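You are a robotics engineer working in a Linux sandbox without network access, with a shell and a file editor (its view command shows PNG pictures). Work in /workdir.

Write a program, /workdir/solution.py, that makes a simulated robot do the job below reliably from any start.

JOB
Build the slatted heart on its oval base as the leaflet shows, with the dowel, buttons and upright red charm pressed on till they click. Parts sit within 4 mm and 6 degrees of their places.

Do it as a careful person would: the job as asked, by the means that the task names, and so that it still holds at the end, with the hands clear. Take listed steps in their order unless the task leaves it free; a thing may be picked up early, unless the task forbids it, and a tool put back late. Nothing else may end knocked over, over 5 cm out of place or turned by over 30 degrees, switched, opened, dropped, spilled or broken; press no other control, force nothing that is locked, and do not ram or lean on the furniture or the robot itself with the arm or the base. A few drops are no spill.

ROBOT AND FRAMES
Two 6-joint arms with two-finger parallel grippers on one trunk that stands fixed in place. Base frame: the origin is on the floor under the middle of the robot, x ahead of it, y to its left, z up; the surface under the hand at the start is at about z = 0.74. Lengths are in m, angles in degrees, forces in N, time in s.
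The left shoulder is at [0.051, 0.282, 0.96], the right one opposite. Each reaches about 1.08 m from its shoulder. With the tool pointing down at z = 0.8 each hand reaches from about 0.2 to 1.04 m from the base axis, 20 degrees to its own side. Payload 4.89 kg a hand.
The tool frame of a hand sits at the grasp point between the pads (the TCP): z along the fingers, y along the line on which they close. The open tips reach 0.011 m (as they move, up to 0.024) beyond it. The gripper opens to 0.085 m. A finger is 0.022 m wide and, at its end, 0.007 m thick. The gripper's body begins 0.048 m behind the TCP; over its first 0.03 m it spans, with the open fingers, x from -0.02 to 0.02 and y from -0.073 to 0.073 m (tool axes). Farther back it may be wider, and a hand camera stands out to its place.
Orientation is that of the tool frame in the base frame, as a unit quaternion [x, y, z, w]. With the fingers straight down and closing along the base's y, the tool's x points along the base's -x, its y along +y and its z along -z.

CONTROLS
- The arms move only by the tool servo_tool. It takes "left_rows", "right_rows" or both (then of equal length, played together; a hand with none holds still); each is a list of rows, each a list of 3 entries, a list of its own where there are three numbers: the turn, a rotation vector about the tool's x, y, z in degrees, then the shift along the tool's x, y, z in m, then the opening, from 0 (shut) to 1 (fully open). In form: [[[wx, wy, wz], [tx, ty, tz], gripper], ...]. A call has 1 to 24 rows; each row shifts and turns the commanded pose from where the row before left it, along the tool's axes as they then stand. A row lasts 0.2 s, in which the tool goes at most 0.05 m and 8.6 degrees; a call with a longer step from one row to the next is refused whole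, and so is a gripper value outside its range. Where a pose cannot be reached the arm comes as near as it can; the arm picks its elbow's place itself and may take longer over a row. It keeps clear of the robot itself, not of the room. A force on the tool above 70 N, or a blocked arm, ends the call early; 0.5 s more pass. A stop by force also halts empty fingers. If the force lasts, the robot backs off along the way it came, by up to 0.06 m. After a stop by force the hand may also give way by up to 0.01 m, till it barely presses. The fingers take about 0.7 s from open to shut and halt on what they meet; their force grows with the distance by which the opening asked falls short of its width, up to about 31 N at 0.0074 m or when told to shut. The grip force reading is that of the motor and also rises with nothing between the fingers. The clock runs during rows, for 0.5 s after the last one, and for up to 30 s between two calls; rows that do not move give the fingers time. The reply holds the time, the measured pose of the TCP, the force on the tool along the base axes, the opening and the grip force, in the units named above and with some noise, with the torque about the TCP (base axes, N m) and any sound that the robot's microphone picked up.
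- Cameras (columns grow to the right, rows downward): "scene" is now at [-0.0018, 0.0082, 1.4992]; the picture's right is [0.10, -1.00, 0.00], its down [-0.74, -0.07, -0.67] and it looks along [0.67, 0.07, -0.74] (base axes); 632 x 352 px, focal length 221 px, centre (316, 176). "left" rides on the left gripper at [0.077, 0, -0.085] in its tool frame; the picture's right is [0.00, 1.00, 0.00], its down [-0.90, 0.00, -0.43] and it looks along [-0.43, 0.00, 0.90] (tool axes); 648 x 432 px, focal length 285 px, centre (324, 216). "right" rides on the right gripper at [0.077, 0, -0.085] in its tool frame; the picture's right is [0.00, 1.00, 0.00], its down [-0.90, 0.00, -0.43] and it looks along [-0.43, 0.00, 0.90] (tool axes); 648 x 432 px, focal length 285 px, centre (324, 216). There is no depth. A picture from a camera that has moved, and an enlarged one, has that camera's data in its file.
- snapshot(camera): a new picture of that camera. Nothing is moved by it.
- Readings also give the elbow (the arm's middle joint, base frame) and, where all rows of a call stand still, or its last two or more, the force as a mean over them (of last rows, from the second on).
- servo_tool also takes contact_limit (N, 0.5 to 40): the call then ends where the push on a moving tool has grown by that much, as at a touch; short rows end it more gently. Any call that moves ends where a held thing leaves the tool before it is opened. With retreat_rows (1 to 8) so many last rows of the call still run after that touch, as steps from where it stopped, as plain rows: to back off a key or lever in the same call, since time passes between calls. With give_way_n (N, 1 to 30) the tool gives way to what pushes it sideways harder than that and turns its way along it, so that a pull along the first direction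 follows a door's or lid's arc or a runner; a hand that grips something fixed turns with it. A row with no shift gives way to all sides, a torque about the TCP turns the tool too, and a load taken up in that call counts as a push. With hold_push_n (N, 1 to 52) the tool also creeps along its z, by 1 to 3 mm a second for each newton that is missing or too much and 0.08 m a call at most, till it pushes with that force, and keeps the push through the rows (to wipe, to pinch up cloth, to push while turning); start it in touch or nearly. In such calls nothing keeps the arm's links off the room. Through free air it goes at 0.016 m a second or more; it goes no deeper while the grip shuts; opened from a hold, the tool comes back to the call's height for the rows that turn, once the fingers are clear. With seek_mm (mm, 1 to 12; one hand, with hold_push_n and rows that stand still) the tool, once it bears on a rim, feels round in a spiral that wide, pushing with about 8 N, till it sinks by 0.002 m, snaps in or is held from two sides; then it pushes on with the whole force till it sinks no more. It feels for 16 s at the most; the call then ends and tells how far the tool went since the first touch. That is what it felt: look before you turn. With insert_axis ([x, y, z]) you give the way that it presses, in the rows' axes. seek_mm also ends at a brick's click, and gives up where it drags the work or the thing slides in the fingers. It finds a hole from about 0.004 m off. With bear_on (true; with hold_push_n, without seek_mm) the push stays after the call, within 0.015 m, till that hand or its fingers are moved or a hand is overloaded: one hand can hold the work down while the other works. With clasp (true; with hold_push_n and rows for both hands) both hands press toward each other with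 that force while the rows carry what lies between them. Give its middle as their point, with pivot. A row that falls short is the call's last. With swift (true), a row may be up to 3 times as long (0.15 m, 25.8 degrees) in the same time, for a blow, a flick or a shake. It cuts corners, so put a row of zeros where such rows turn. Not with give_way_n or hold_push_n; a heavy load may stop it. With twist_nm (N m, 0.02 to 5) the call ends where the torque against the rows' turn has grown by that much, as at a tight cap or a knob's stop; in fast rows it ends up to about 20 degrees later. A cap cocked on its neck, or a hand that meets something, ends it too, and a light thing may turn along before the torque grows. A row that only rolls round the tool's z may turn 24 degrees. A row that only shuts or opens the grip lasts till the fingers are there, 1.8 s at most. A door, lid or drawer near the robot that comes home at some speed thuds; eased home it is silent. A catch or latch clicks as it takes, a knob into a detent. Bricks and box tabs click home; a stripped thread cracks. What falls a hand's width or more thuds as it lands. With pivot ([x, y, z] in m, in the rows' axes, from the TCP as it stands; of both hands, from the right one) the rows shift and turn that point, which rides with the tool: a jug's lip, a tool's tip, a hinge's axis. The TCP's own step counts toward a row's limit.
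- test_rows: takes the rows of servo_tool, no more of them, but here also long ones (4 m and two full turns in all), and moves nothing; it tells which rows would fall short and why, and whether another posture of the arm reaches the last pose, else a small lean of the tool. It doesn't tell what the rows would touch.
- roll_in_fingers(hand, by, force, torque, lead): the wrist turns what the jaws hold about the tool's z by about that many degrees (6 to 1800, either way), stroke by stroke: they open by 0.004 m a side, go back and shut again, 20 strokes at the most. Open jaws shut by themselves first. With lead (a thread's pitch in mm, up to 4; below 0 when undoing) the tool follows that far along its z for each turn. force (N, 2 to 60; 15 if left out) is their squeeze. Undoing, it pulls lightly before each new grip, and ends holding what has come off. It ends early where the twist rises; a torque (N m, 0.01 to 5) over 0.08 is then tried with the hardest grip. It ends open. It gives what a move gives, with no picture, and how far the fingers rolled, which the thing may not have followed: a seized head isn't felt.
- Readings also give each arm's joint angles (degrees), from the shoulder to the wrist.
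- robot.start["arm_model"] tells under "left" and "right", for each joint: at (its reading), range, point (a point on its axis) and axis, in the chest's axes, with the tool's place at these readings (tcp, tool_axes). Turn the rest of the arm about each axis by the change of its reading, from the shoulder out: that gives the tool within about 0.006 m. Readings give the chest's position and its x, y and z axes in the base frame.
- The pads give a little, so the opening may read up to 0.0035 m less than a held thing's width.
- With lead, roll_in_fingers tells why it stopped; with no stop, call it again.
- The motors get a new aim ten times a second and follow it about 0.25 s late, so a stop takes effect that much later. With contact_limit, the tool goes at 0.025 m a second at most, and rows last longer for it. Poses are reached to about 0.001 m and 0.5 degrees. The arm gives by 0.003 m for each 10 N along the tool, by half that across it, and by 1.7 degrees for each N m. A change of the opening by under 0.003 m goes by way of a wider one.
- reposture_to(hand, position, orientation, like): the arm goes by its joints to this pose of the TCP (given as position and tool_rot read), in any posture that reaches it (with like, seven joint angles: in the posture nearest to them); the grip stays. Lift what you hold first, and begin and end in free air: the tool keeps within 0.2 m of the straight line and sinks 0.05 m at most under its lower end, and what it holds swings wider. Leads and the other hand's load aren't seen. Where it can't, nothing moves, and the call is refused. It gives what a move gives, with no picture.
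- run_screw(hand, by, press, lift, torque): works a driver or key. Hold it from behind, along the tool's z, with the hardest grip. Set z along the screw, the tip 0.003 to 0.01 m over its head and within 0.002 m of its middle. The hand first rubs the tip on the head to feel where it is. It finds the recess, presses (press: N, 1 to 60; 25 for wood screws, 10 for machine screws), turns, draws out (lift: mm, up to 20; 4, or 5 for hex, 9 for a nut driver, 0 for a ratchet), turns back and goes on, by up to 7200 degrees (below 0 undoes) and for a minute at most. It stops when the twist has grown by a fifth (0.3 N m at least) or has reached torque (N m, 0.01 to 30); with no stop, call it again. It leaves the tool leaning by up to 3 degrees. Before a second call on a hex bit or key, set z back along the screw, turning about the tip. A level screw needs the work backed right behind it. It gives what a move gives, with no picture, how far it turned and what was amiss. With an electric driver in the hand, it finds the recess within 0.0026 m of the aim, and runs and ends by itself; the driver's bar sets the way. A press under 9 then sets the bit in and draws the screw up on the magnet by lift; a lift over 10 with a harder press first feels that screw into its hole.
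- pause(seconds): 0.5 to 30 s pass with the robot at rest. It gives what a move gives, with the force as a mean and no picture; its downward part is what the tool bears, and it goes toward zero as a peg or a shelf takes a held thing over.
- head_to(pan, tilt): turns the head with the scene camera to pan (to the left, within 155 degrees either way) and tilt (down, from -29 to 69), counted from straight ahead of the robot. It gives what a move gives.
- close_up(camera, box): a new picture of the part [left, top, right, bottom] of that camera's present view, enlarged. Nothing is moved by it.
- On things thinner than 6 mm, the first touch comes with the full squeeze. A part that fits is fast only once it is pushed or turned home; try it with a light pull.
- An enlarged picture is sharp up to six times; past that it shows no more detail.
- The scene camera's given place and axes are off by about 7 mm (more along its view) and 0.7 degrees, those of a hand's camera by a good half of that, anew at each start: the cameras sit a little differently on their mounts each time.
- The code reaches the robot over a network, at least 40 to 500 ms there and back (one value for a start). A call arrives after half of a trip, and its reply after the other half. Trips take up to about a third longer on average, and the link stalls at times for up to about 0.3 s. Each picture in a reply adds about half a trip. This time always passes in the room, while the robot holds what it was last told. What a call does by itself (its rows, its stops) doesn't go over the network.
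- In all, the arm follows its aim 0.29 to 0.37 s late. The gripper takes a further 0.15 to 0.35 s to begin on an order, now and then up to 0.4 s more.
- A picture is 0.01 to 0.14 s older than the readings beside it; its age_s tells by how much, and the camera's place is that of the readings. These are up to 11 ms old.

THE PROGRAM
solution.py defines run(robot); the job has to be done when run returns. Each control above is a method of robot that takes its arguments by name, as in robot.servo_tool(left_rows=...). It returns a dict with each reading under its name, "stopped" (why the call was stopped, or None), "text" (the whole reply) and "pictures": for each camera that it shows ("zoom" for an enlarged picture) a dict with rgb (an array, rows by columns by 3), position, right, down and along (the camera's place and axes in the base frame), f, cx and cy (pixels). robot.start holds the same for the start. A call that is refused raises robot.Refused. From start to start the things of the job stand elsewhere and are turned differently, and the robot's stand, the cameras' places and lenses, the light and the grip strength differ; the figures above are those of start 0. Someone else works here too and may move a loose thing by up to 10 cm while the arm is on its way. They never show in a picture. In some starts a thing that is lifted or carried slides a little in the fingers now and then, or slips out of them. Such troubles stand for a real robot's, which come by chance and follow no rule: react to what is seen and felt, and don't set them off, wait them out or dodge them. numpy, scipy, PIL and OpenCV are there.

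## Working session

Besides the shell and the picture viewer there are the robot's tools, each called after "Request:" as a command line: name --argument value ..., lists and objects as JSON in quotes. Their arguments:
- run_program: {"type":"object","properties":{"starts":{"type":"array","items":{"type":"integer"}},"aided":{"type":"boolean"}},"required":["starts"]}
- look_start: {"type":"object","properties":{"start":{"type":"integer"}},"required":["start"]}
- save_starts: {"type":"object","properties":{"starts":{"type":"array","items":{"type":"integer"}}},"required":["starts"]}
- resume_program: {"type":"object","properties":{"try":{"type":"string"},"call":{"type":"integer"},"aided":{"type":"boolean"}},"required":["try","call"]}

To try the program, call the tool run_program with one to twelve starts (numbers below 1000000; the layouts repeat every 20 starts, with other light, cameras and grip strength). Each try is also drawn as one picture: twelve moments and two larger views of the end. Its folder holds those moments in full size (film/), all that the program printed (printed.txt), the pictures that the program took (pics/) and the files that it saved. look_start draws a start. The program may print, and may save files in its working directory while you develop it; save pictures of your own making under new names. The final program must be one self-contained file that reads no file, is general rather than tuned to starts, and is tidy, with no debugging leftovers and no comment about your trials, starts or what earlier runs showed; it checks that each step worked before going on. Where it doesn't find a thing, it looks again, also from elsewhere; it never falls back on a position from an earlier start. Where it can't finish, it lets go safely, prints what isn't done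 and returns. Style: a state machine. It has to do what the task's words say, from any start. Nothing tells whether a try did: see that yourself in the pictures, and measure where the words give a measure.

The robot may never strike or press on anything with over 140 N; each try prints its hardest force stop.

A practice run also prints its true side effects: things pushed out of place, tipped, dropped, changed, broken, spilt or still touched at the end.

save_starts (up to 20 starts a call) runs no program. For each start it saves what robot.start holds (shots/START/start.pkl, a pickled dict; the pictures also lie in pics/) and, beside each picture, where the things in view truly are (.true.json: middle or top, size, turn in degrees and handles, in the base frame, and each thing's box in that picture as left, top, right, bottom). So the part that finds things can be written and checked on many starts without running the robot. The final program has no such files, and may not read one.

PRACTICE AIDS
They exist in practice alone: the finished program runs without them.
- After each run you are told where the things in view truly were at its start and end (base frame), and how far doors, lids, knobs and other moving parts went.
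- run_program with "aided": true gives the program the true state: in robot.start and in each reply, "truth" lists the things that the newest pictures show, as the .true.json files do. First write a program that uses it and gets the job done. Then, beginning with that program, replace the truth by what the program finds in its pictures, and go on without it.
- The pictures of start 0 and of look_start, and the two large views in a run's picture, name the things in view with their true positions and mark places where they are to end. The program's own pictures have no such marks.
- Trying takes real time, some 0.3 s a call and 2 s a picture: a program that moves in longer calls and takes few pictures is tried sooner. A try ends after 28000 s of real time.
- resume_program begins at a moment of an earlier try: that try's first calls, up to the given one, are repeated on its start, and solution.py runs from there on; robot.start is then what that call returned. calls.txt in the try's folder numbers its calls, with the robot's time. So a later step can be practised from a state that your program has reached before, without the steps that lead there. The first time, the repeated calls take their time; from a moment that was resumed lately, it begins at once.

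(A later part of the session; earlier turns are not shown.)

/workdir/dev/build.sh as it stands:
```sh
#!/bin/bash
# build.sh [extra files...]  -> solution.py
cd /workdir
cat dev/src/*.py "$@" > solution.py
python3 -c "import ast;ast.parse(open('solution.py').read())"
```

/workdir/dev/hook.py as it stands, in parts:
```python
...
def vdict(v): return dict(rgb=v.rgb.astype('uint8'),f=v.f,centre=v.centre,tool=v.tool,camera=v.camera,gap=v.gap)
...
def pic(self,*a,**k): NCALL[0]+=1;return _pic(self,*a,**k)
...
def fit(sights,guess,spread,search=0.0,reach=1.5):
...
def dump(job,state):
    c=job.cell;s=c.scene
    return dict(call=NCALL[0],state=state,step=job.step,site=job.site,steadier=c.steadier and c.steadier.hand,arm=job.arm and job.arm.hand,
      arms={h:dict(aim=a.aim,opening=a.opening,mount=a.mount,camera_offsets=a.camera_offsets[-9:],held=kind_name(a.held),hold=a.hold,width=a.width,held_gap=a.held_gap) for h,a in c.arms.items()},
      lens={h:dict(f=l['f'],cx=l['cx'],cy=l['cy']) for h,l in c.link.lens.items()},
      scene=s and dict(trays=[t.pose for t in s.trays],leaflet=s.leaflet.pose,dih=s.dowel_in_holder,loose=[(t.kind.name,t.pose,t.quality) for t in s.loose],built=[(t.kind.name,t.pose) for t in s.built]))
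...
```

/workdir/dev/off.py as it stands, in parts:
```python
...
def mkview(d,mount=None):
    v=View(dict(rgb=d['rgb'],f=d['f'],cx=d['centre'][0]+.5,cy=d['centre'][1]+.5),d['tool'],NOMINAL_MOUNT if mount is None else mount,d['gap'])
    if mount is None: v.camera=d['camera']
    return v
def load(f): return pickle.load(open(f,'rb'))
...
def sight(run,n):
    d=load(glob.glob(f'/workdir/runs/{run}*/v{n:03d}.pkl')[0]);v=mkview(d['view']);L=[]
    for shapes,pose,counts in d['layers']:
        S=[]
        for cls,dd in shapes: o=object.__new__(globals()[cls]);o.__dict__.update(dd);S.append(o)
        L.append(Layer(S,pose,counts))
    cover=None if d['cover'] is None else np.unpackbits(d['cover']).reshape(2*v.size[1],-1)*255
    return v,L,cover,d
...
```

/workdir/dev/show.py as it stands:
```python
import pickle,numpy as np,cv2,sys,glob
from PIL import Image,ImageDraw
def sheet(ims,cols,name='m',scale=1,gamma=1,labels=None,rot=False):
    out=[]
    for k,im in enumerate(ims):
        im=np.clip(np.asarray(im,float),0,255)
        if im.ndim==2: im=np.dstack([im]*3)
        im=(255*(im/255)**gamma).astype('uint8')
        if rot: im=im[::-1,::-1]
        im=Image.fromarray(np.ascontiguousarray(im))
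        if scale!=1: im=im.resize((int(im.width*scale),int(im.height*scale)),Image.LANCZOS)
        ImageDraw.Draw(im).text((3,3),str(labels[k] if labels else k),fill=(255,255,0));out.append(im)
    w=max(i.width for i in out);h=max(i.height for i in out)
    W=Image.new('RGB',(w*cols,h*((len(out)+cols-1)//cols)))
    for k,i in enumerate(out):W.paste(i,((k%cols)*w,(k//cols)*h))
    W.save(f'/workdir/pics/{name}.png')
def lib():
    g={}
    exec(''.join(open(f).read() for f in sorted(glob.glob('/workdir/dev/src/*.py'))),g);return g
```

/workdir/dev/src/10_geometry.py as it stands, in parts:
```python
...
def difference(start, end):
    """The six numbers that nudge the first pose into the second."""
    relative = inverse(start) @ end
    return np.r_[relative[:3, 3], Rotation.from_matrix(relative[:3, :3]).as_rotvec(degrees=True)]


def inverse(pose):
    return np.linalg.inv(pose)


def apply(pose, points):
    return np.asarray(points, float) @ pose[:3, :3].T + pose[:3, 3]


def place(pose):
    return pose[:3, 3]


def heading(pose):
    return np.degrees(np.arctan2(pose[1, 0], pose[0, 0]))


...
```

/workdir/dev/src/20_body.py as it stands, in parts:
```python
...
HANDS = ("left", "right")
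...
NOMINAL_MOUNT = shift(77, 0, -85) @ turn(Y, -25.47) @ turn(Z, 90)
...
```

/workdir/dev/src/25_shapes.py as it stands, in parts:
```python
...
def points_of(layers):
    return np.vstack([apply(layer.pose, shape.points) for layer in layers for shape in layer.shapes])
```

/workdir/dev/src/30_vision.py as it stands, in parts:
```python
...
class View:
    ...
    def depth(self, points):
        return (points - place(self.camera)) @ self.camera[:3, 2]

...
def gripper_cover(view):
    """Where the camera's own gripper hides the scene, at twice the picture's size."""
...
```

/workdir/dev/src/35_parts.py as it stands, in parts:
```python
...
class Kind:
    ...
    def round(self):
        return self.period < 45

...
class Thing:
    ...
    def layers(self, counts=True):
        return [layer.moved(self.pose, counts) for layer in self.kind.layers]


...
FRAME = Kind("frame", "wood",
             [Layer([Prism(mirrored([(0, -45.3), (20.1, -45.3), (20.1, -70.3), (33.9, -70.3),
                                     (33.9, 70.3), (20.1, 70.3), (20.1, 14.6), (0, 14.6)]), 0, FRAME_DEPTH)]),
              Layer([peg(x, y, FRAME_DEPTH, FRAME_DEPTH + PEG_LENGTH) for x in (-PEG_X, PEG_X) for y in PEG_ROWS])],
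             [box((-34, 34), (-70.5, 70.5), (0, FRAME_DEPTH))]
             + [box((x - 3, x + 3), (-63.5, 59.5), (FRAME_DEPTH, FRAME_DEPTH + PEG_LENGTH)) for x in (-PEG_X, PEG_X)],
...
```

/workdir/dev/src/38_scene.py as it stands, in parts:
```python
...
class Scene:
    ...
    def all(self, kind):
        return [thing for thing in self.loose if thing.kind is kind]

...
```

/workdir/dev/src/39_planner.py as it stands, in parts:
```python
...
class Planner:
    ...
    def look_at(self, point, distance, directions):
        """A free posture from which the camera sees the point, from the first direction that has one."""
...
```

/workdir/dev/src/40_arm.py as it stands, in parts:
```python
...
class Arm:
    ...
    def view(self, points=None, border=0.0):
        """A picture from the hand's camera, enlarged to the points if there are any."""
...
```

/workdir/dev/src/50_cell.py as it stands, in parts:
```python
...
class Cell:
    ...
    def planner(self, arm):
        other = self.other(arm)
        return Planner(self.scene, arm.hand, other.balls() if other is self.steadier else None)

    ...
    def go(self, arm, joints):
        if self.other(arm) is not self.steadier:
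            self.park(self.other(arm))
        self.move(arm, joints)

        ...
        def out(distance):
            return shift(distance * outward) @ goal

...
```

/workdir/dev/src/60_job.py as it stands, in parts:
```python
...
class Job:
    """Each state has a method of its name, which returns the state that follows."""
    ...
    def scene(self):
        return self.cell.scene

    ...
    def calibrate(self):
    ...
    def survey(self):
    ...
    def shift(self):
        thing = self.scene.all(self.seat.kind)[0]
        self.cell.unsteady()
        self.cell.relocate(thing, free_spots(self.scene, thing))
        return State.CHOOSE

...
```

View /workdir/pics/m.png

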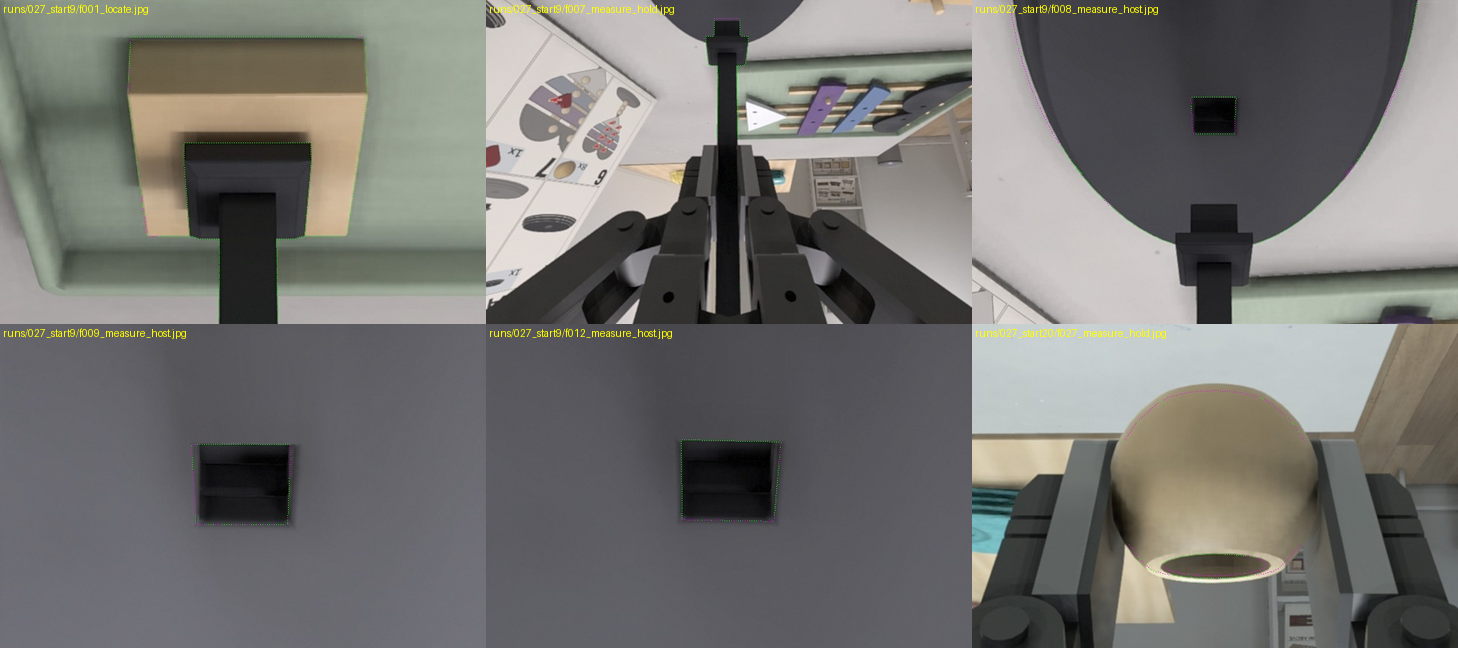

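```bash
cd /workdir; cat > /tmp/a.py <<'EOF'
exec(open('dev/off.py').read())
ims=[]
for run,n in(('027_start9',9),('027_start20',9)):
    v,L,c,d=sight(run,n);im=np.clip(v.rgb[116:316,174:474]*2.2,0,255);ims.append(cv2.resize(im,(648,432),interpolation=cv2.INTER_CUBIC))
    print(v.f/v.depth(place(d['pose'])+19*Z), place(v.camera)-place(d['pose']))
ims.append(np.array(Image.open(glob.glob('runs/027_start20/f021_*')[0])))
v,L,c,d=sight('027_start9',8);ims.append(cv2.resize(np.clip(v.rgb[250:400,210:435]*2.2,0,255),(648,432),interpolation=cv2.INTER_CUBIC))
sheet(ims,2)
EOF
python3 /tmp/a.py; head -c 600 shots/9/pics/*right.true.json
```

```text
8.610840570434096 [ -25.36 -126.21  161.49]
8.723142131624522 [ -19.44 -134.83  163.03]
{"time_s": 0.0, "things": [{"name": "oval base", "centre": [0.723, 0.022, 0.749], "size": [0.176, 0.128, 0.019], "yaw": 78.0, "tilt": 0, "foot_top_z": [0.74, 0.759], "box": [512, 140, 642, 229]}, {"name": "large bead", "centre": [0.614, -0.239, 0.757], "size": [0.03, 0.028, 0.023], "yaw": -67.0, "tilt": 0, "foot_top_z": [0.745, 0.768], "box": [386, 90, 413, 118]}, {"name": "large bead", "centre": [0.68, -0.337, 0.757], "size": [0.03, 0.028, 0.023], "yaw": -100.0, "tilt": 0, "foot_top_z": [0.745, 0.768], "box": [305, 147, 329, 171]}, {"name": "large bead", "centre": [0.548, -0.106, 0.752], "siz
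```

View /workdir/pics/m.png

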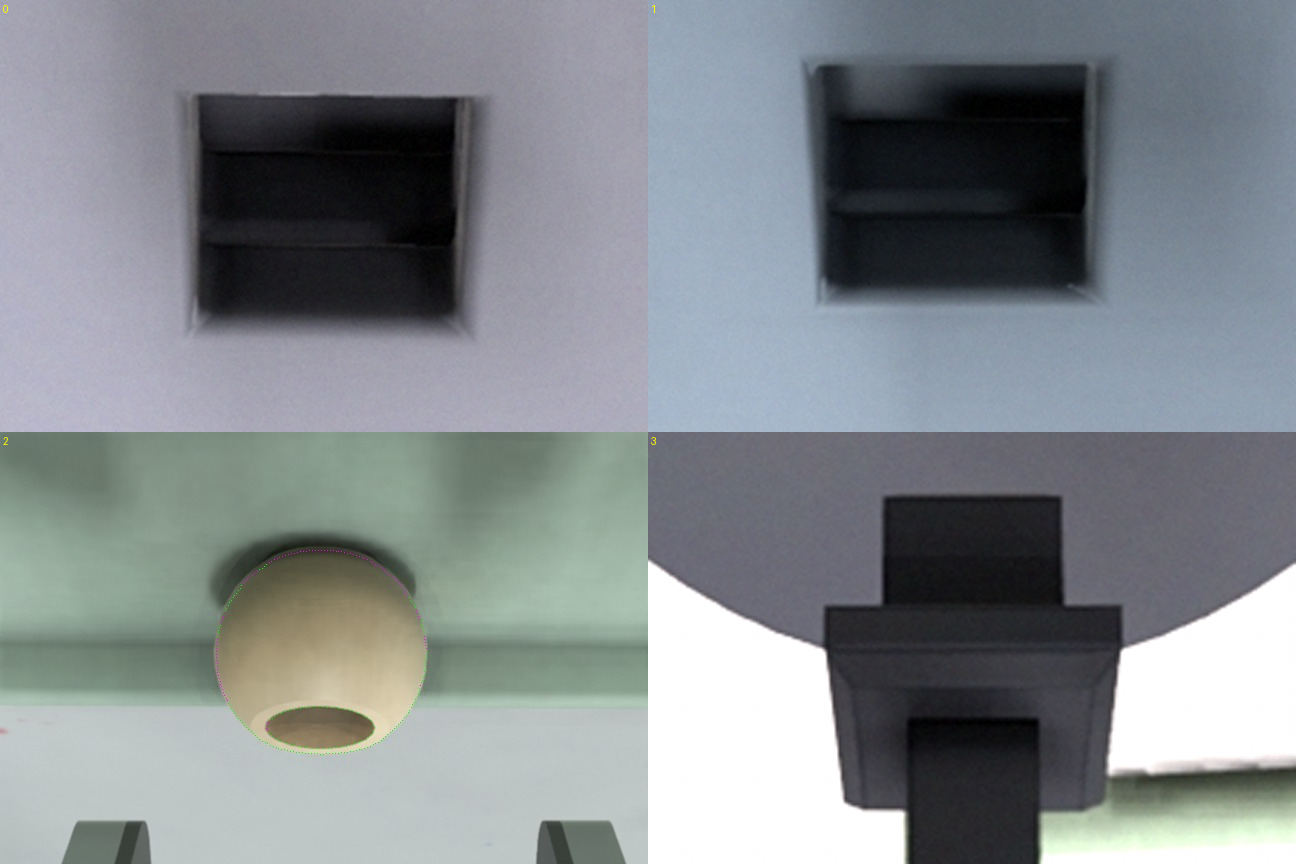

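```bash
cd /workdir; cat > /tmp/a.py <<'EOF'
exec(open('dev/off.py').read())
def chk(run,n,truth):
    v,L,c,d=sight(run,n);p=d['pose'].copy()
    r=fit([(v,L,c)],p,(8,8,8,.01,.01,.01 ),reach=1.5);q=r.pose
    t=np.array(truth,float);cam=inverse(v.camera)
    a,b=apply(cam,place(q)+10*Z),apply(cam,t+10*Z)
    print(run,n,'s%.2f'%r.support,'free-truth',place(q)-t,'cam',b.round(0),'perp',(a[:2]/a[2]-b[:2]/b[2])*b[2],'depth',round(a[2]-b[2],1),'toolz',v.tool[:3,2])
    return v
for n,t in((1,(800,-340,745)),(5,(709,45,740)),(11,(589,-14,740)),(13,(517,-50,740)),(21,(658,-363,745))): v=chk('027_start20',n,t)
print(difference(NOMINAL_MOUNT,inverse(v.tool)@v.camera))
for n,t in((1,(800,-340,745)),(5,(709,45,740))): v=chk('026_start20',n,t)
print(difference(NOMINAL_MOUNT,inverse(v.tool)@v.camera))
for r in('026','027'):
  for n,t in((1,(750,-390,745)),(7 if r=='026' else 5,(723,22,740))): v=chk(r+'_start9',n,t)
  print(difference(NOMINAL_MOUNT,inverse(v.tool)@v.camera))
EOF
python3 /tmp/a.py; sed -n 1,60p dev/ba2.py | head -70
```

```text
027_start20 1 s0.94 free-truth [0.2  0.15 1.14] cam [ -1. -71. 213.] perp [0.15 1.08] depth -0.2 toolz [ 0.71  0.   -0.71]
027_start20 5 s0.78 free-truth [-0.73  2.67  0.62] cam [ -10. -103.  178.] perp [1.36 2.59] depth 2.1 toolz [ 0.14  0.69 -0.7 ]
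027_start20 11 s0.99 free-truth [-0.22 -0.59 -0.93] cam [ -3.  -0. 186.] perp [-0.26 -0.92] depth 0.6 toolz [ 0.  0. -1.]
027_start20 13 s1.00 free-truth [-0.58  0.18 -0.82] cam [ -2.   4. 190.] perp [-0.42  0.01] depth 0.9 toolz [-0.41  0.72 -0.56]
027_start20 21 s0.96 free-truth [-0.31 -1.89  1.29] cam [ -4.  -9. 184.] perp [-0.31  2.  ] depth 1.2 toolz [ 0.   -0.64 -0.77]
[-0.27  1.59 -9.55 -0.15  0.45 -0.01]
026_start20 1 s0.86 free-truth [0.   0.02 1.05] cam [ -2. -72. 212.] perp [0.02 0.88] depth -0.3 toolz [ 0.71 -0.   -0.71]
026_start20 5 s0.83 free-truth [-0.9   2.51  0.41] cam [  -7. -101.  178.] perp [1.45 2.26] depth 2.0 toolz [ 0.15  0.69 -0.71]
[-0.21  2.26 -9.16  0.12  0.43 -0.01]
026_start9 1 s0.97 free-truth [-0.38  0.45  0.17] cam [ -2. -67. 207.] perp [ 0.41 -0.14] depth -0.5 toolz [ 0.71 -0.07 -0.71]
026_start9 7 s0.76 free-truth [-0.11  0.32 -0.76] cam [ -3. -95. 173.] perp [ 0.18 -0.32] depth 0.5 toolz [ 0.14  0.69 -0.71]
[-0.63  1.94 -0.42  0.37  0.44  0.19]
027_start9 1 s0.92 free-truth [-0.39  0.59  0.33] cam [ -1. -68. 207.] perp [0.59 0.02] depth -0.5 toolz [ 0.71 -0.   -0.71]
027_start9 5 s0.75 free-truth [ 0.2  0.6 -0.6] cam [ -4. -94. 175.] perp [-0.06  0.08] depth 0.8 toolz [ 0.15  0.69 -0.71]
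[-0.58  1.95 -0.42  0.37  0.42  0.21]
exec(open('/workdir/dev/off.py').read())
from scipy.optimize import least_squares
sift=cv2.SIFT_create(contrastThreshold=0.02,enable_precise_upscale=True)
CAL={}
for st in (1,2,13,10,15):
  D=load(glob.glob(f"runs/01[45]_start{st}/data.pkl")[0])
  for hand in HANDS:
    V=[]
    for h,d in D['ba']:
        if h!=hand: continue
        k,de=sift.detectAndCompute(cv2.cvtColor(d['rgb'],cv2.COLOR_RGB2GRAY),None)
        uv=np.array([x.pt for x in k])
        V.append((d['tool'],np.c_[(uv-d['centre'])/d['f'],np.ones(len(uv))],de))
    M=[]
    for i in range(len(V)):
        for j in range(i):
            for a,b in cv2.BFMatcher().knnMatch(V[i][2],V[j][2],k=2):
                if a.distance<0.7*b.distance: M.append((i,j,*V[i][1][a.queryIdx],*V[j][1][a.trainIdx]))
    M=np.array(M);TT=np.array([v[0] for v in V])
    def res(x,M,dep=False):
        I=M[:,0].astype(int);J=M[:,1].astype(int)
        C=TT@(NOMINAL_MOUNT@nudge(x[:6]))
        def und(a):
            if len(x)==6:return a
            a=a.copy();r2=(a[:,:2]**2).sum(1,keepdims=True);a[:,:2]*=1+x[6]/100+x[7]/100*r2;return a
        a=unit(np.einsum('nij,nj->ni',C[I,:3,:3],und(M[:,2:5])));b=unit(np.einsum('nij,nj->ni',C[J,:3,:3],und(M[:,5:8])))
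        base=C[J,:3,3]-C[I,:3,3];n=np.cross(a,b);nn=length(n)
        s=(np.cross(base,b)*n).sum(1)/nn**2;t=(np.cross(base,a)*n).sum(1)/nn**2
        if dep:return s,t
        return (base*n).sum(1)/nn/np.hypot(s,t)*285
    s,t=res(np.zeros(6),M,True);r=res(np.zeros(6),M)
    M=M[(s>140)&(t>140)&(s<700)&(t<700)&(abs(r)<10)]
    for n in(6,):
        o=least_squares(res,np.zeros(n),args=(M,),loss='cauchy',f_scale=0.3)
        print(st,hand,len(V),len(M),o.x,np.median(abs(o.fun)).round(3))
    CAL[st,hand]=o.x;sub=[]
    for k in range(6):
        keep=np.random.rand(len(V))<0.6
        m=M[keep[M[:,0].astype(int)]&keep[M[:,1].astype(int)]]
        sub.append(least_squares(res,o.x,args=(m,),loss='cauchy',f_scale=0.3).x)
    print('     sd of subsets',np.std(sub,0))
pickle.dump(CAL,open('dev/cal_ba.pkl','wb'))
```

```bash
cd /workdir; cat > /tmp/t.py <<'EOF'
def run(robot):
    r=robot.pause(seconds=.5)
    R=Rotation.from_quat(r['right_tool_rot']).as_matrix();ax=(R.T@-Z).tolist()
    print(r['right_position'])
    g=max(0,(r['right_finger_gap']*1000-10)/85)
    r=robot.servo_tool(right_rows=[[[0,0,0],[0,0,0],g]]*3,hold_push_n=8,seek_mm=4,insert_axis=ax)
    print(r['text'][:1500]);print({k:v for k,v in r.items() if k not in('text','pictures') and not k.startswith('left')})
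EOF
dev/build.sh /tmp/t.py
```

```text
(no output)
```

Request:
resume_program --try "027_start9" --call 51

```text
start 9: the program ran to its end; ended at 78 s after 2 calls; force stops 0; side effects: sh post is still touched; picture: runs/028_start9/film.png
truly, at the start (base frame, m): oval base middle [0.723, 0.022, 0.749], turned 78.0 degrees; large bead middle [0.614, -0.239, 0.757], turned -67.0 degrees; large bead middle [0.68, -0.337, 0.757], turned -100.0 degrees; large bead middle [0.548, -0.106, 0.752], turned -9.0 degrees; batten frame middle [0.525, 0.056, 0.756], turned -104.0 degrees; white slat middle [0.714, 0.296, 0.756], turned -95.0 degrees; blue slat middle [0.579, 0.309, 0.756], turned -95.0 degrees; purple slat middle [0.639, 0.303, 0.76], turned -95.0 degrees; black slat middle [0.509, 0.315, 0.756], turned -95.0 degrees; square dowel middle [0.75, -0.39, 0.844], turned -90.0 degrees; wooden button middle [0.722, -0.212, 0.752], turned -34.0 degrees; wooden button middle [0.764, -0.14, 0.747], turned 175.0 degrees; wooden button middle [0.633, -0.121, 0.747], turned -104.0 degrees; wooden button middle [0.852, -0.248, 0.747], turned -121.0 degrees; wooden button middle [0.529, -0.195, 0.752], turned 135.0 degrees; wooden button middle [0.69, -0.412, 0.752], turned 164.0 degrees
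truly, at the end (base frame, m): oval base middle [0.723, 0.022, 0.749], turned 79.0 degrees; large bead middle [0.614, -0.239, 0.757], turned -67.0 degrees; large bead middle [0.68, -0.337, 0.757], turned -100.0 degrees; large bead middle [0.548, -0.106, 0.752], turned -9.0 degrees; batten frame middle [0.525, 0.056, 0.756], turned -104.0 degrees; white slat middle [0.714, 0.296, 0.756], turned -95.0 degrees; blue slat middle [0.579, 0.309, 0.756], turned -95.0 degrees; purple slat middle [0.639, 0.303, 0.76], turned -95.0 degrees; black slat middle [0.509, 0.315, 0.756], turned -95.0 degrees; square dowel middle [0.723, 0.022, 0.844], turned -11.0 degrees; wooden button middle [0.764, -0.14, 0.747], turned 175.0 degrees; red heart charm middle [0.595, -0.398, 0.751], turned -78.0 degrees; heart leaflet middle [0.983, 0.031, 0.873], turned -84.0 degrees; button tray middle [0.635, -0.295, 0.748], turned -90.0 degrees; slat tray middle [0.614, 0.305, 0.748], turned -95.0 degrees
[0.7201, 0.0077, 0.8518]
time: 77.6
left_position: [0.3794, 0.399, 1.1893]
left_tool_rot: [-0.003, 1.0, 0.001, 0.0]
left_wrist_force: [0.3, 0.0, 0.0]
left_mean force: [-0.1, -0.01, -0.11]
left_moment: [0.03, 0.01, -0.01]
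left_finger_gap: 0.0849
left_grip_force: 0.1
left_joint angles: [-20.9, -26.6, 0.0, 103.2, 76.6, 90.1, -20.6]
left_elbow: [-0.113, 0.3449, 1.3388]
right_position: [0.72, 0.007, 0.8384]
right_tool_rot: [-0.587, 0.714, 0.242, 0.297]
right_wrist_force: [0.5, -0.3, 0.8]
right_mean force: [-0.51, -0.86, 4.08]
right_moment: [-0.01, 0.08, -0.05]
right_finger_gap: 0.0098
right_grip_force: 32.4
right_joint angles: [11.1, 45.3, 0.0, 91.4, 157.6, 49.2, -59.9]
right_elbow: [0.355, -0.3572, 1.2571]
right joints allow a turn about the tool's z of: [230.0, -110.0]
the right tool went since the first touch: [-0.0002, -0.0004, -0.0125]
chest position: [-0.0, -0.0, 0.96]
chest axes: [[1.0, 0.0, 0.0], [0.0, 1.0, 0.0], [0.0, 0.0, 1.0]]
head pan, tilt: [-3.2, 47.7]
heard: snap
stopped in row 3 (right hand): it sank and bears again, or is held from two sides; the commanded pose is now the measured one
{'stopped': 'stopped in row 3 (right hand): it sank and bears again, or is held from two sides; the commanded pose is now the measured one', 'time': 77.6, 'right_position': [0.72, 0.007, 0.8384], 'right_tool_rot': [-0.587, 0.714, 0.242, 0.297], 'right_wrist_force': [0.5, -0.3, 0.8], 'right_mean force': [-0.51, -0.86, 4.08], 'right_moment': [-0.01, 0.08, -0.05], 'right_finger_gap': 0.0098, 'right_grip_force': 32.4, 'right_joint angles': [11.1, 45.3, 0.0, 91.4, 157.6, 49.2, -59.9], 'right_elbow': [0.355, -0.3572, 1.2571], "right joints allow a turn about the tool's z of": [230.0, -110.0], 'the right tool went since the first touch': [-0.0002, -0.0004, -0.0125], 'chest position': [-0.0, -0.0, 0.96], 'chest axes': [[1.0, 0.0, 0.0], [0.0, 1.0, 0.0], [0.0, 0.0, 1.0]], 'head pan, tilt': [-3.2, 47.7], 'heard': 'snap', 'stopped in row 3 (right hand)': 'it sank and bears again, or is held from two sides;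 the commanded pose is now the measured one'}
```

Request:
resume_program --try "027_start20" --call 127

```text
start 20: the program ran to its end; ended at 229 s after 2 calls; force stops 0; side effects: sh bead2 is still touched; picture: runs/029_start20/film.png
truly, at the start (base frame, m): oval base middle [0.709, 0.045, 0.749], turned 173.0 degrees; large bead middle [0.658, -0.363, 0.757], turned -70.0 degrees; large bead middle [0.863, -0.278, 0.752], turned 15.0 degrees; large bead middle [0.517, -0.05, 0.752], turned 122.0 degrees; batten frame middle [0.715, -0.169, 0.761], turned 73.0 degrees; white slat middle [0.766, 0.333, 0.756], turned -95.0 degrees; blue slat middle [0.631, 0.345, 0.756], turned -95.0 degrees; purple slat middle [0.692, 0.339, 0.76], turned -95.0 degrees; black slat middle [0.561, 0.351, 0.756], turned -95.0 degrees; square dowel middle [0.8, -0.34, 0.844], turned -90.0 degrees; wooden button middle [0.864, -0.043, 0.747], turned 93.0 degrees; wooden button middle [0.56, -0.322, 0.752], turned -54.0 degrees; wooden button middle [0.948, -0.344, 0.747], turned -29.0 degrees; wooden button middle [0.826, -0.219, 0.752], turned -159.0 degrees; wooden button middle [0.589, -0.014, 0.747], turned -173.0 degrees; wooden button middle [0.605, -0.143, 0.752], turned 151.0 degrees
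truly, at the end (base frame, m): oval base middle [0.609, 0.09, 0.749], turned 90.0 degrees; large bead middle [0.658, -0.363, 0.757], turned -70.0 degrees; large bead middle [0.863, -0.278, 0.752], turned 15.0 degrees; large bead middle [0.609, 0.09, 0.874], turned 119.0 degrees; batten frame middle [0.715, -0.169, 0.761], turned 73.0 degrees; white slat middle [0.766, 0.333, 0.756], turned -95.0 degrees; blue slat middle [0.631, 0.345, 0.756], turned -95.0 degrees; purple slat middle [0.692, 0.339, 0.76], turned -95.0 degrees; black slat middle [0.561, 0.351, 0.756], turned -95.0 degrees; square dowel middle [0.609, 0.09, 0.844], turned -90.0 degrees; wooden button middle [0.948, -0.344, 0.747], turned -29.0 degrees; wooden button middle [0.826, -0.219, 0.752], turned -158.0 degrees; wooden button middle [0.643, -0.223, 0.752], turned 172.0 degrees; wooden button middle [0.605, -0.143, 0.752], turned 151.0 degrees; red heart charm middle [0.726, -0.313, 0.751], turned -41.0 degrees; slat tray middle [0.666, 0.342, 0.748], turned -95.0 degrees
[0.615, 0.0787, 0.9668]
time: 229.0
left_position: [0.3802, 0.4018, 1.1898]
left_tool_rot: [0.003, 1.0, -0.003, -0.001]
left_wrist_force: [-0.8, -0.1, -0.6]
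left_mean force: [0.07, -0.01, 0.04]
left_moment: [0.01, 0.0, -0.02]
left_finger_gap: 0.021
left_grip_force: 0.0
left_joint angles: [-21.7, -26.5, 0.0, 102.9, 76.3, 89.8, -22.1]
left_elbow: [-0.1138, 0.3452, 1.3402]
right_position: [0.6147, 0.0783, 0.8864]
right_tool_rot: [0.458, 0.757, 0.241, -0.399]
right_wrist_force: [-0.1, 0.4, -0.3]
right_mean force: [0.02, -0.09, -0.07]
right_moment: [0.02, -0.01, 0.03]
right_finger_gap: 0.0279
right_grip_force: 30.6
right_joint angles: [15.7, 43.0, 0.0, 80.9, 107.0, 36.3, 69.4]
right_elbow: [0.3366, -0.3351, 1.2703]
right joints allow a turn about the tool's z of: [100.0, -240.0]
chest position: [0.0001, -0.0001, 0.96]
chest axes: [[1.0, 0.0, 0.0], [0.0, 1.0, 0.0], [0.0, 0.0, 1.0]]
head pan, tilt: [5.5, 49.7]
{'stopped': None, 'time': 229.0, 'right_position': [0.6147, 0.0783, 0.8864], 'right_tool_rot': [0.458, 0.757, 0.241, -0.399], 'right_wrist_force': [-0.1, 0.4, -0.3], 'right_mean force': [0.02, -0.09, -0.07], 'right_moment': [0.02, -0.01, 0.03], 'right_finger_gap': 0.0279, 'right_grip_force': 30.6, 'right_joint angles': [15.7, 43.0, 0.0, 80.9, 107.0, 36.3, 69.4], 'right_elbow': [0.3366, -0.3351, 1.2703], "right joints allow a turn about the tool's z of": [100.0, -240.0], 'chest position': [0.0001, -0.0001, 0.96], 'chest axes': [[1.0, 0.0, 0.0], [0.0, 1.0, 0.0], [0.0, 0.0, 1.0]], 'head pan, tilt': [5.5, 49.7]}
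```

Request:
resume_program --try "027_start20" --call 158

```text
start 20: the program ran to its end; ended at 272 s after 2 calls; force stops 0; side effects: sh bead0 is still touched; picture: runs/030_start20/film.png
truly, at the start (base frame, m): oval base middle [0.709, 0.045, 0.749], turned 173.0 degrees; large bead middle [0.658, -0.363, 0.757], turned -70.0 degrees; large bead middle [0.863, -0.278, 0.752], turned 15.0 degrees; large bead middle [0.517, -0.05, 0.752], turned 122.0 degrees; batten frame middle [0.715, -0.169, 0.761], turned 73.0 degrees; white slat middle [0.766, 0.333, 0.756], turned -95.0 degrees; blue slat middle [0.631, 0.345, 0.756], turned -95.0 degrees; purple slat middle [0.692, 0.339, 0.76], turned -95.0 degrees; black slat middle [0.561, 0.351, 0.756], turned -95.0 degrees; square dowel middle [0.8, -0.34, 0.844], turned -90.0 degrees; wooden button middle [0.864, -0.043, 0.747], turned 93.0 degrees; wooden button middle [0.56, -0.322, 0.752], turned -54.0 degrees; wooden button middle [0.948, -0.344, 0.747], turned -29.0 degrees; wooden button middle [0.826, -0.219, 0.752], turned -159.0 degrees; wooden button middle [0.589, -0.014, 0.747], turned -173.0 degrees; wooden button middle [0.605, -0.143, 0.752], turned 151.0 degrees
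truly, at the end (base frame, m): oval base middle [0.609, 0.089, 0.749], turned 90.0 degrees; large bead middle [0.609, 0.085, 0.948], turned 114.0 degrees; large bead middle [0.863, -0.278, 0.752], turned 15.0 degrees; large bead middle [0.609, 0.088, 0.777], turned 121.0 degrees; batten frame middle [0.715, -0.169, 0.761], turned 73.0 degrees; white slat middle [0.766, 0.333, 0.756], turned -95.0 degrees; blue slat middle [0.631, 0.345, 0.756], turned -95.0 degrees; purple slat middle [0.692, 0.339, 0.76], turned -95.0 degrees; black slat middle [0.561, 0.351, 0.756], turned -95.0 degrees; square dowel middle [0.609, 0.089, 0.844], turned -90.0 degrees; wooden button middle [0.864, -0.043, 0.747], turned 93.0 degrees; wooden button middle [0.643, -0.223, 0.752], turned 172.0 degrees; wooden button middle [0.605, -0.143, 0.752], turned 151.0 degrees; red heart charm middle [0.726, -0.313, 0.751], turned -41.0 degrees; slat tray middle [0.666, 0.342, 0.748], turned -95.0 degrees; button tray middle [0.685, -0.245, 0.748], turned -90.0 degrees
[0.6089, 0.0819, 0.9709]
time: 272.1
left_position: [0.3796, 0.3998, 1.1901]
left_tool_rot: [-0.001, 1.0, 0.002, -0.001]
left_wrist_force: [-0.8, -0.1, -0.6]
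left_mean force: [0.17, -0.03, 0.09]
left_moment: [0.01, 0.0, -0.02]
left_finger_gap: 0.021
left_grip_force: 0.0
left_joint angles: [-20.9, -26.5, 0.0, 102.9, 76.4, 90.2, -20.8]
left_elbow: [-0.1148, 0.3472, 1.3402]
right_position: [0.6091, 0.0819, 0.9626]
right_tool_rot: [-0.663, 0.665, 0.242, 0.245]
right_wrist_force: [0.0, -0.7, 0.2]
right_mean force: [0.13, 0.01, 4.67]
right_moment: [-0.07, -0.02, 0.0]
right_finger_gap: 0.0291
right_grip_force: 27.9
right_joint angles: [20.3, 29.4, 0.0, 93.4, 139.5, 52.8, -63.9]
right_elbow: [0.2544, -0.3387, 1.3304]
right joints allow a turn about the tool's z of: [240.0, -110.0]
the right tool went since the first touch: [0.0002, 0.0003, -0.0064]
chest position: [0.0001, -0.0001, 0.96]
chest axes: [[1.0, 0.0, 0.0001], [0.0, 1.0, 0.0], [-0.0001, 0.0, 1.0]]
head pan, tilt: [5.5, 49.7]
stopped in row 3 (right hand): it sank and bears again, or is held from two sides; the commanded pose is now the measured one
{'stopped': 'stopped in row 3 (right hand): it sank and bears again, or is held from two sides; the commanded pose is now the measured one', 'time': 272.1, 'right_position': [0.6091, 0.0819, 0.9626], 'right_tool_rot': [-0.663, 0.665, 0.242, 0.245], 'right_wrist_force': [0.0, -0.7, 0.2], 'right_mean force': [0.13, 0.01, 4.67], 'right_moment': [-0.07, -0.02, 0.0], 'right_finger_gap': 0.0291, 'right_grip_force': 27.9, 'right_joint angles': [20.3, 29.4, 0.0, 93.4, 139.5, 52.8, -63.9], 'right_elbow': [0.2544, -0.3387, 1.3304], "right joints allow a turn about the tool's z of": [240.0, -110.0], 'the right tool went since the first touch': [0.0002, 0.0003, -0.0064], 'chest position': [0.0001, -0.0001, 0.96], 'chest axes': [[1.0, 0.0, 0.0001], [0.0, 1.0, 0.0], [-0.0001, 0.0, 1.0]], 'head pan, tilt': [5.5, 49.7], 'stopped in row 3 (right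 hand)': 'it sank and bears again, or is held from two sides; the commanded pose is now the measured one'}
```

```bash
cd /workdir; ls runs | tail -3
```

```text
028_start9
029_start20
030_start20
```

```bash
cd /workdir; cat > /tmp/t.py <<'EOF'
def run(robot):
    job=Job(robot);job.calibrate();job.survey();c=job.cell;arm=c.arms['right'];out=[]
    h=c.scene.all(FRAME)[0]
    for side,tilt in [(180,0),(135,0),(225,0),(90,0),(270,0),(0,0),(180,-40),(225,-40),(270,-40),(135,-40),(180,50),(90,50),(270,50),(0,50),(45,50),(180,25),(0,25)]:
        j=c.planner(arm).look_at(place(h.pose),215,[(side,tilt)])
        if j is None: continue
        try: c.go(arm,j)
        except Trouble: continue
        v=arm.view(points_of(h.layers()),10);out.append((side,tilt,vdict(v),arm.pose,arm.joints))
    pickle.dump((h.pose,out,arm.camera_offsets),open('exp.pkl','wb'));print(len(out),difference(NOMINAL_MOUNT,arm.mount))
EOF
dev/build.sh dev/hook.py /tmp/t.py
```

```text
(no output)
```

Request:
run_program --starts '[20,9]'

```text
start 20: the program ran to its end; ended at 145 s after 70 calls; force stops 0; side effects: none; picture: runs/031_start20/film.png
truly, at the start (base frame, m): oval base middle [0.709, 0.045, 0.749], turned 173.0 degrees; large bead middle [0.658, -0.363, 0.757], turned -70.0 degrees; large bead middle [0.863, -0.278, 0.752], turned 15.0 degrees; large bead middle [0.517, -0.05, 0.752], turned 122.0 degrees; batten frame middle [0.715, -0.169, 0.761], turned 73.0 degrees; white slat middle [0.766, 0.333, 0.756], turned -95.0 degrees; blue slat middle [0.631, 0.345, 0.756], turned -95.0 degrees; purple slat middle [0.692, 0.339, 0.76], turned -95.0 degrees; black slat middle [0.561, 0.351, 0.756], turned -95.0 degrees; square dowel middle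 [0.8, -0.34, 0.844], turned -90.0 degrees; wooden button middle [0.864, -0.043, 0.747], turned 93.0 degrees; wooden button middle [0.56, -0.322, 0.752], turned -54.0 degrees; wooden button middle [0.948, -0.344, 0.747], turned -29.0 degrees; wooden button middle [0.826, -0.219, 0.752], turned -159.0 degrees; wooden button middle [0.589, -0.014, 0.747], turned -173.0 degrees; wooden button middle [0.605, -0.143, 0.752], turned 151.0 degrees
truly, at the end (base frame, m): oval base middle [0.709, 0.045, 0.749], turned 173.0 degrees; large bead middle [0.658, -0.363, 0.757], turned -70.0 degrees; large bead middle [0.517, -0.05, 0.752], turned 122.0 degrees; batten frame middle [0.715, -0.169, 0.761], turned 73.0 degrees; white slat middle [0.766, 0.333, 0.756], turned -95.0 degrees; blue slat middle [0.631, 0.345, 0.756], turned -95.0 degrees; purple slat middle [0.692, 0.339, 0.76], turned -95.0 degrees; black slat middle [0.561, 0.351, 0.756], turned -95.0 degrees; square dowel middle [0.8, -0.34, 0.844], turned -90.0 degrees; wooden button middle [0.864, -0.043, 0.747], turned 93.0 degrees; wooden button middle [0.56, -0.322, 0.752], turned -54.0 degrees; wooden button middle [0.733, -0.398, 0.747], turned -170.0 degrees; wooden button middle [0.826, -0.219, 0.752], turned -159.0 degrees; wooden button middle [0.589, -0.014, 0.747], turned -173.0 degrees; wooden button middle [0.605, -0.143, 0.752], turned 151.0 degrees; wooden button middle [0.747, -0.473, 0.747], turned 60.0 degrees
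== calibrate step 0 #0 t0.0 cpu1
== survey step 0 #24 t32.1 cpu2
15 [-0.25  1.61 -9.52 -0.15  0.44 -0.01]

start 9: the program ran to its end; ended at 155 s after 85 calls; force stops 0; side effects: none; picture: runs/031_start9/film.png
truly, at the start (base frame, m): oval base middle [0.723, 0.022, 0.749], turned 78.0 degrees; large bead middle [0.614, -0.239, 0.757], turned -67.0 degrees; large bead middle [0.68, -0.337, 0.757], turned -100.0 degrees; large bead middle [0.548, -0.106, 0.752], turned -9.0 degrees; batten frame middle [0.525, 0.056, 0.756], turned -104.0 degrees; white slat middle [0.714, 0.296, 0.756], turned -95.0 degrees; blue slat middle [0.579, 0.309, 0.756], turned -95.0 degrees; purple slat middle [0.639, 0.303, 0.76], turned -95.0 degrees; black slat middle [0.509, 0.315, 0.756], turned -95.0 degrees; square dowel middle [0.75, -0.39, 0.844], turned -90.0 degrees; wooden button middle [0.722, -0.212, 0.752], turned -34.0 degrees; wooden button middle [0.764, -0.14, 0.747], turned 175.0 degrees; wooden button middle [0.633, -0.121, 0.747], turned -104.0 degrees; wooden button middle [0.852, -0.248, 0.747], turned -121.0 degrees; wooden button middle [0.529, -0.195, 0.752], turned 135.0 degrees; wooden button middle [0.69, -0.412, 0.752], turned 164.0 degrees
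truly, at the end (base frame, m): oval base middle [0.723, 0.022, 0.749], turned 78.0 degrees; large bead middle [0.614, -0.239, 0.757], turned -67.0 degrees; large bead middle [0.68, -0.337, 0.757], turned -100.0 degrees; large bead middle [0.548, -0.106, 0.752], turned -9.0 degrees; batten frame middle [0.525, 0.056, 0.756], turned -104.0 degrees; white slat middle [0.714, 0.296, 0.756], turned -95.0 degrees; blue slat middle [0.579, 0.309, 0.756], turned -95.0 degrees; purple slat middle [0.639, 0.303, 0.76], turned -95.0 degrees; black slat middle [0.509, 0.315, 0.756], turned -95.0 degrees; square dowel middle [0.75, -0.39, 0.844], turned -90.0 degrees; wooden button middle [0.722, -0.212, 0.752], turned -34.0 degrees; wooden button middle [0.464, -0.079, 0.747], turned -147.0 degrees; wooden button middle [0.633, -0.121, 0.747], turned -104.0 degrees; wooden button middle [0.852, -0.248, 0.747], turned -121.0 degrees; wooden button middle [0.529, -0.195, 0.752], turned 135.0 degrees; wooden button middle [0.69, -0.412, 0.752], turned 164.0 degrees
== calibrate step 0 #0 t0.0 cpu1
== survey step 0 #24 t29.6 cpu2
15 [-0.59  1.93 -0.42  0.36  0.43  0.21]
```

```bash
cd /workdir; cat > /tmp/a.py <<'EOF'
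exec(open('dev/off.py').read())
from scipy.optimize import least_squares
for st in(20,9):
    p0,out,offs=load(f'runs/031_start{st}/exp.pkl');R=[]
    print('offsets',np.mean(offs,0),np.std(offs,0))
    for side,tilt,d,pose,j in out:
        v=mkview(d);c=gripper_cover(v)
        r=fit([(v,FRAME.layers,c)],p0,(8,8,.01,.01,.01,4),search=10)
        r=fit([(v,FRAME.layers,c)],r.pose,(8,8,8,.01,.01,4),reach=2)
        m=apply(r.pose,(0,0,15));R.append((v,m,r.support))
        print(side,tilt,'s%.2f'%r.support,m.round(2),'yaw %.2f'%heading(r.pose),'pose-tool',difference(v.tool,pose).round(2))
    R=[r for r in R if r[2]>.6]
    def res(x): return np.array([apply(inverse(v.camera),m)+x[3:6]-apply(inverse(v.camera),x[:3]) for v,m,_ in R]).ravel()
    o=least_squares(res,np.r_[R[0][1],0,0,0]);print(o.x,'\n',o.fun.reshape(-1,3).T.round(1))
EOF
python3 /tmp/a.py
```

```text
offsets [-0.58  0.13  1.27] [0.69 0.72 0.44]
180 0 s0.75 [ 715.45 -169.22  759.76] yaw 73.27 pose-tool [-0.38  0.11 -0.1   0.08  0.06 -0.04]
135 0 s0.90 [ 715.17 -170.2   759.44] yaw 73.27 pose-tool [ 0.22  0.96 -0.51  0.03 -0.01 -0.01]
225 0 s0.81 [ 715.54 -168.31  759.27] yaw 73.32 pose-tool [-0.   -0.7  -0.05  0.05  0.03 -0.08]
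90 0 s0.73 [ 714.28 -170.13  759.77] yaw 73.27 pose-tool [ 0.94  1.31 -0.33 -0.   -0.06 -0.01]
270 0 s0.79 [ 714.81 -168.4   759.77] yaw 73.25 pose-tool [ 0.44 -0.81 -0.01  0.07  0.11 -0.  ]
0 0 s0.90 [ 713.67 -169.1   759.49] yaw 73.29 pose-tool [ 1.63 -0.13 -0.13 -0.08  0.08 -0.09]
180 -40 s0.86 [ 716.75 -169.43  761.11] yaw 73.23 pose-tool [ 1.32  0.28 -0.23 -0.09 -0.01 -0.04]
225 -40 s0.84 [ 715.86 -168.19  761.36] yaw 73.18 pose-tool [ 1.3  -0.44  0.04 -0.03  0.   -0.12]
270 -40 s0.79 [ 714.84 -167.56  761.65] yaw 73.19 pose-tool [ 2.05 -0.77 -0.26 -0.03  0.07  0.07]
135 -40 s0.93 [ 715.71 -170.81  760.98] yaw 73.20 pose-tool [ 1.63  0.93 -0.31  0.08 -0.   -0.02]
270 50 s0.80 [ 714.63 -170.05  759.53] yaw 73.28 pose-tool [-0.36 -0.83 -0.87 -0.03  0.11  0.01]
0 50 s0.95 [ 715.49 -169.15  759.52] yaw 73.29 pose-tool [ 0.03 -0.06 -0.19 -0.01  0.09 -0.06]
45 50 s0.94 [ 714.94 -168.76  759.69] yaw 73.27 pose-tool [-0.05  0.66 -0.06 -0.09 -0.03  0.05]
180 25 s0.90 [ 715.02 -169.12  759.01] yaw 73.26 pose-tool [-0.4   0.25 -0.5   0.    0.02  0.01]
0 25 s0.81 [ 714.66 -169.01  759.17] yaw 73.30 pose-tool [ 0.87 -0.05 -0.05 -0.04 -0.04 -0.02]
[ 714.6  -169.26  761.59    0.16   -0.18   -2.14] 
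 [[ 0.2 -0.1  0.1 -0.2 -0.1 -0.  -0.   0.  -0.1 -0.2  0.1  0.   0.   0.3 -0.1]
 [-0.2 -0.2  0.  -0.2 -0.2 -0.2  0.3  0.3  0.6  0.  -0.  -0.1  0.   0.2 -0.3]
 [-0.1  0.3  0.5 -0.1 -0.1  0.2  0.  -0.5 -0.6 -0.2  0.1  0.1 -0.2  0.4  0.3]]
offsets [ 0.05  0.19 -0.07] [0.2  0.2  0.16]
180 0 s0.83 [524.55  55.69 754.31] yaw -103.91 pose-tool [ 0.14 -0.02 -0.12  0.02  0.02 -0.06]
135 0 s0.90 [524.45  55.95 754.2 ] yaw -103.80 pose-tool [-0.15 -0.23  0.   -0.03  0.05  0.  ]
225 0 s0.83 [524.33  55.77 754.15] yaw -103.94 pose-tool [-0.1  -0.27 -0.32 -0.07  0.12 -0.09]
90 0 s0.76 [524.32  55.45 754.38] yaw -103.87 pose-tool [ 0.35  0.13 -0.01  0.04  0.    0.06]
270 0 s0.79 [524.28  55.91 754.26] yaw -103.95 pose-tool [ 0.38 -0.19 -0.23 -0.09 -0.02 -0.  ]
0 0 s0.84 [524.38  55.67 753.86] yaw -103.89 pose-tool [ 0.27  0.11 -0.39 -0.03  0.05 -0.08]
180 -40 s0.81 [524.89  55.71 754.83] yaw -103.95 pose-tool [ 0.16 -0.14 -0.15 -0.05  0.08 -0.05]
225 -40 s0.78 [524.69  55.76 754.95] yaw -103.95 pose-tool [ 0.01  0.16 -0.23  0.03 -0.03  0.  ]
270 -40 s0.78 [524.5   56.01 754.91] yaw -103.91 pose-tool [ 0.31 -0.05 -0.26 -0.06 -0.05 -0.04]
135 -40 s0.91 [525.05  55.38 754.68] yaw -103.89 pose-tool [ 0.35 -0.33 -0.28  0.05  0.04  0.01]
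90 50 s0.87 [524.57  56.12 754.53] yaw -103.87 pose-tool [ 0.07  0.19 -0.56  0.07  0.04  0.03]
0 50 s0.97 [524.63  55.64 754.55] yaw -103.85 pose-tool [ 0.48  0.18 -0.1  -0.05 -0.05 -0.02]
45 50 s0.95 [524.84  55.97 754.47] yaw -103.90 pose-tool [-0.04  0.13 -0.37  0.03  0.02 -0.  ]
180 25 s0.75 [524.2   55.69 754.15] yaw -103.85 pose-tool [-0.16  0.01 -0.28  0.04  0.04  0.01]
0 25 s0.84 [524.8   55.41 753.99] yaw -103.87 pose-tool [ 0.14 -0.09 -0.09  0.06  0.01  0.01]
[524.41  55.64 755.02  -0.07   0.18  -0.69] 
 [[-0.   0.2  0.1 -0.2  0.1 -0.1 -0.  -0.2 -0.2  0.2  0.1 -0.1  0.  -0.   0.2]
 [-0.  -0.3 -0.2  0.1  0.1 -0.3  0.2  0.2  0.2  0.1 -0.1  0.2 -0.1 -0.  -0.2]
 [ 0.  -0.   0.1 -0.   0.1  0.4 -0.2 -0.4 -0.3  0.  -0.  -0.2  0.   0.2  0.3]]
```

```bash
cd /workdir; cat > /tmp/a.py <<'EOF'
exec(open('dev/off.py').read())
for st in(20,9):
    p0,out,offs=load(f'runs/031_start{st}/exp.pkl');o=np.array(offs[-len(out):]);print(np.array(offs[:-len(out)]).T)
    A=np.vstack([np.c_[np.eye(3),pose[:3,:3]] for *_,pose,j in out]);x=np.linalg.lstsq(A,o.ravel(),rcond=None)[0];print(x);print(o.T);print((o.ravel()-A@x).reshape(-1,3).T)
import json
for s in range(0,24):
    d=load(f'shots/{s}/start.pkl');row=[]
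    for h in HANDS:
        P=shift(1000*np.array(d[h+'_position']));P[:3,:3]=Rotation.from_quat(d[h+'_tool_rot']).as_matrix();pic=d['pictures'][h]
        row.append(apply(inverse(P),1000*np.array(pic['position']))-(77,0,-85))
    print(s,*row)
EOF
python3 /tmp/a.py
```

```text
[[-1.04 -1.14 -1.04 -1.14 -0.94]
 [ 0.04  0.04  0.04  0.04  0.38]
 [ 1.27  1.27  1.27  1.27  1.5 ]]
[ 0.09  0.24 -0.43  0.88  0.08 -1.92]
[[-0.66 -0.52 -0.49  0.36  0.02  0.98 -1.95 -1.31 -0.03 -1.3   0.03 -1.06 -0.38 -0.08  0.17]
 [ 0.15  0.88 -0.45  0.99 -0.41  0.15  0.37 -0.96 -1.69  1.72  0.99  0.21 -0.43  0.4   0.2 ]
 [ 1.36  1.77  1.36  1.69  1.37  1.5   0.69  0.49  0.19  0.46  1.6   1.5   1.36  1.64  1.77]]
[[ 0.14 -0.03  0.1   0.21  0.01  0.01 -0.13  0.01 -0.03 -0.09  0.03 -0.24  0.11 -0.18  0.1 ]
 [-0.17 -0.05 -0.13 -0.13  0.23 -0.    0.06  0.1  -0.02  0.07 -0.16  0.05  0.02  0.09  0.04]
 [-0.13  0.28 -0.14  0.19 -0.13 -0.    0.21  0.01 -0.29 -0.03  0.11  0.02 -0.13 -0.05  0.08]]
[[ 0.04  0.03  0.04  0.04  0.03]
 [ 0.33  0.33  0.33  0.33  0.1 ]
 [-0.2  -0.21 -0.21 -0.21 -0.25]]
[ 0.16  0.2  -0.34  0.17 -0.01 -0.37]
[[-0.1  -0.02  0.3   0.16  0.22  0.3  -0.18 -0.19  0.09 -0.52  0.23  0.27 -0.09  0.3   0.13]
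 [ 0.31  0.07  0.21  0.68 -0.06  0.2   0.12  0.27 -0.16  0.35 -0.14  0.02 -0.11  0.21  0.3 ]
 [-0.09 -0.21  0.12 -0.19  0.03  0.19 -0.19 -0.03 -0.19 -0.21  0.22  0.23  0.02 -0.   -0.  ]]
[[-0.09 -0.05  0.25  0.01  0.06 -0.03  0.03 -0.09 -0.08 -0.4   0.08  0.29 -0.12  0.15 -0.03]
 [ 0.13 -0.24  0.14  0.31 -0.08 -0.01 -0.07  0.34  0.01 -0.1  -0.17 -0.18 -0.19  0.03  0.09]
 [-0.12 -0.24  0.09 -0.22  0.    0.16 -0.02  0.15 -0.02 -0.04  0.19  0.21 -0.01 -0.07 -0.07]]
0 [ 1.  -0.3  1.2] [0.1 0.  0.2]
1 [1.2 0.1 1.4] [ 0.2 -0.1  0. ]
2 [-1.4  0.   0.9] [-0.4  0.   0. ]
3 [-0.   1.1  1.2] [0.  0.1 0. ]
4 [1.1 0.6 1.3] [-0.   0.1  0.2]
5 [0.3  1.25 1.  ] [-0.07  0.1  -0.15]
6 [-1.2 -0.2  1. ] [-0.2 -0.1 -0.1]
7 [-1.7  1.   1.6] [-0.2  0.1 -0.3]
8 [-1.6  -0.05  1.6 ] [-0.1  0.2  0. ]
9 [ 0.9 -0.5  1.3] [-0.2 -0.2  0.1]
10 [-1.   0.7  1. ] [-0.4  0.2  0.1]
11 [0.9 0.2 1.2] [ 0.1 -0.3  0.1]
12 [-0.8 -1.6  1.2] [ 0.  -0.3 -0.3]
13 [ 0.3 -1.1  1.2] [-0.2 -0.2 -0.1]
14 [-0.7   1.45  1.7 ] [0.1 0.3 0.3]
15 [0.8 0.1 0.9] [-0.2 -0.2  0.4]
16 [ 1.3 -0.9  1.6] [-0.1 -0.2  0. ]
17 [-1.7 -1.   1.6] [-0.3  0.   0.2]
18 [-1.2  1.4  1.5] [0.  0.1 0. ]
19 [0.7 0.6 1. ] [0.4 0.1 0.2]
20 [ 1.  -0.8  1.4] [-0.7  -0.13  1.7 ]
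21 [-1.6   0.85  1.3 ] [-0.3  0.1  0.1]
22 [-0.1 -1.3  1.2] [ 0.  -0.1  0. ]
23 [-1.   0.7  1.3] [-0.1  0.1  0.2]
```

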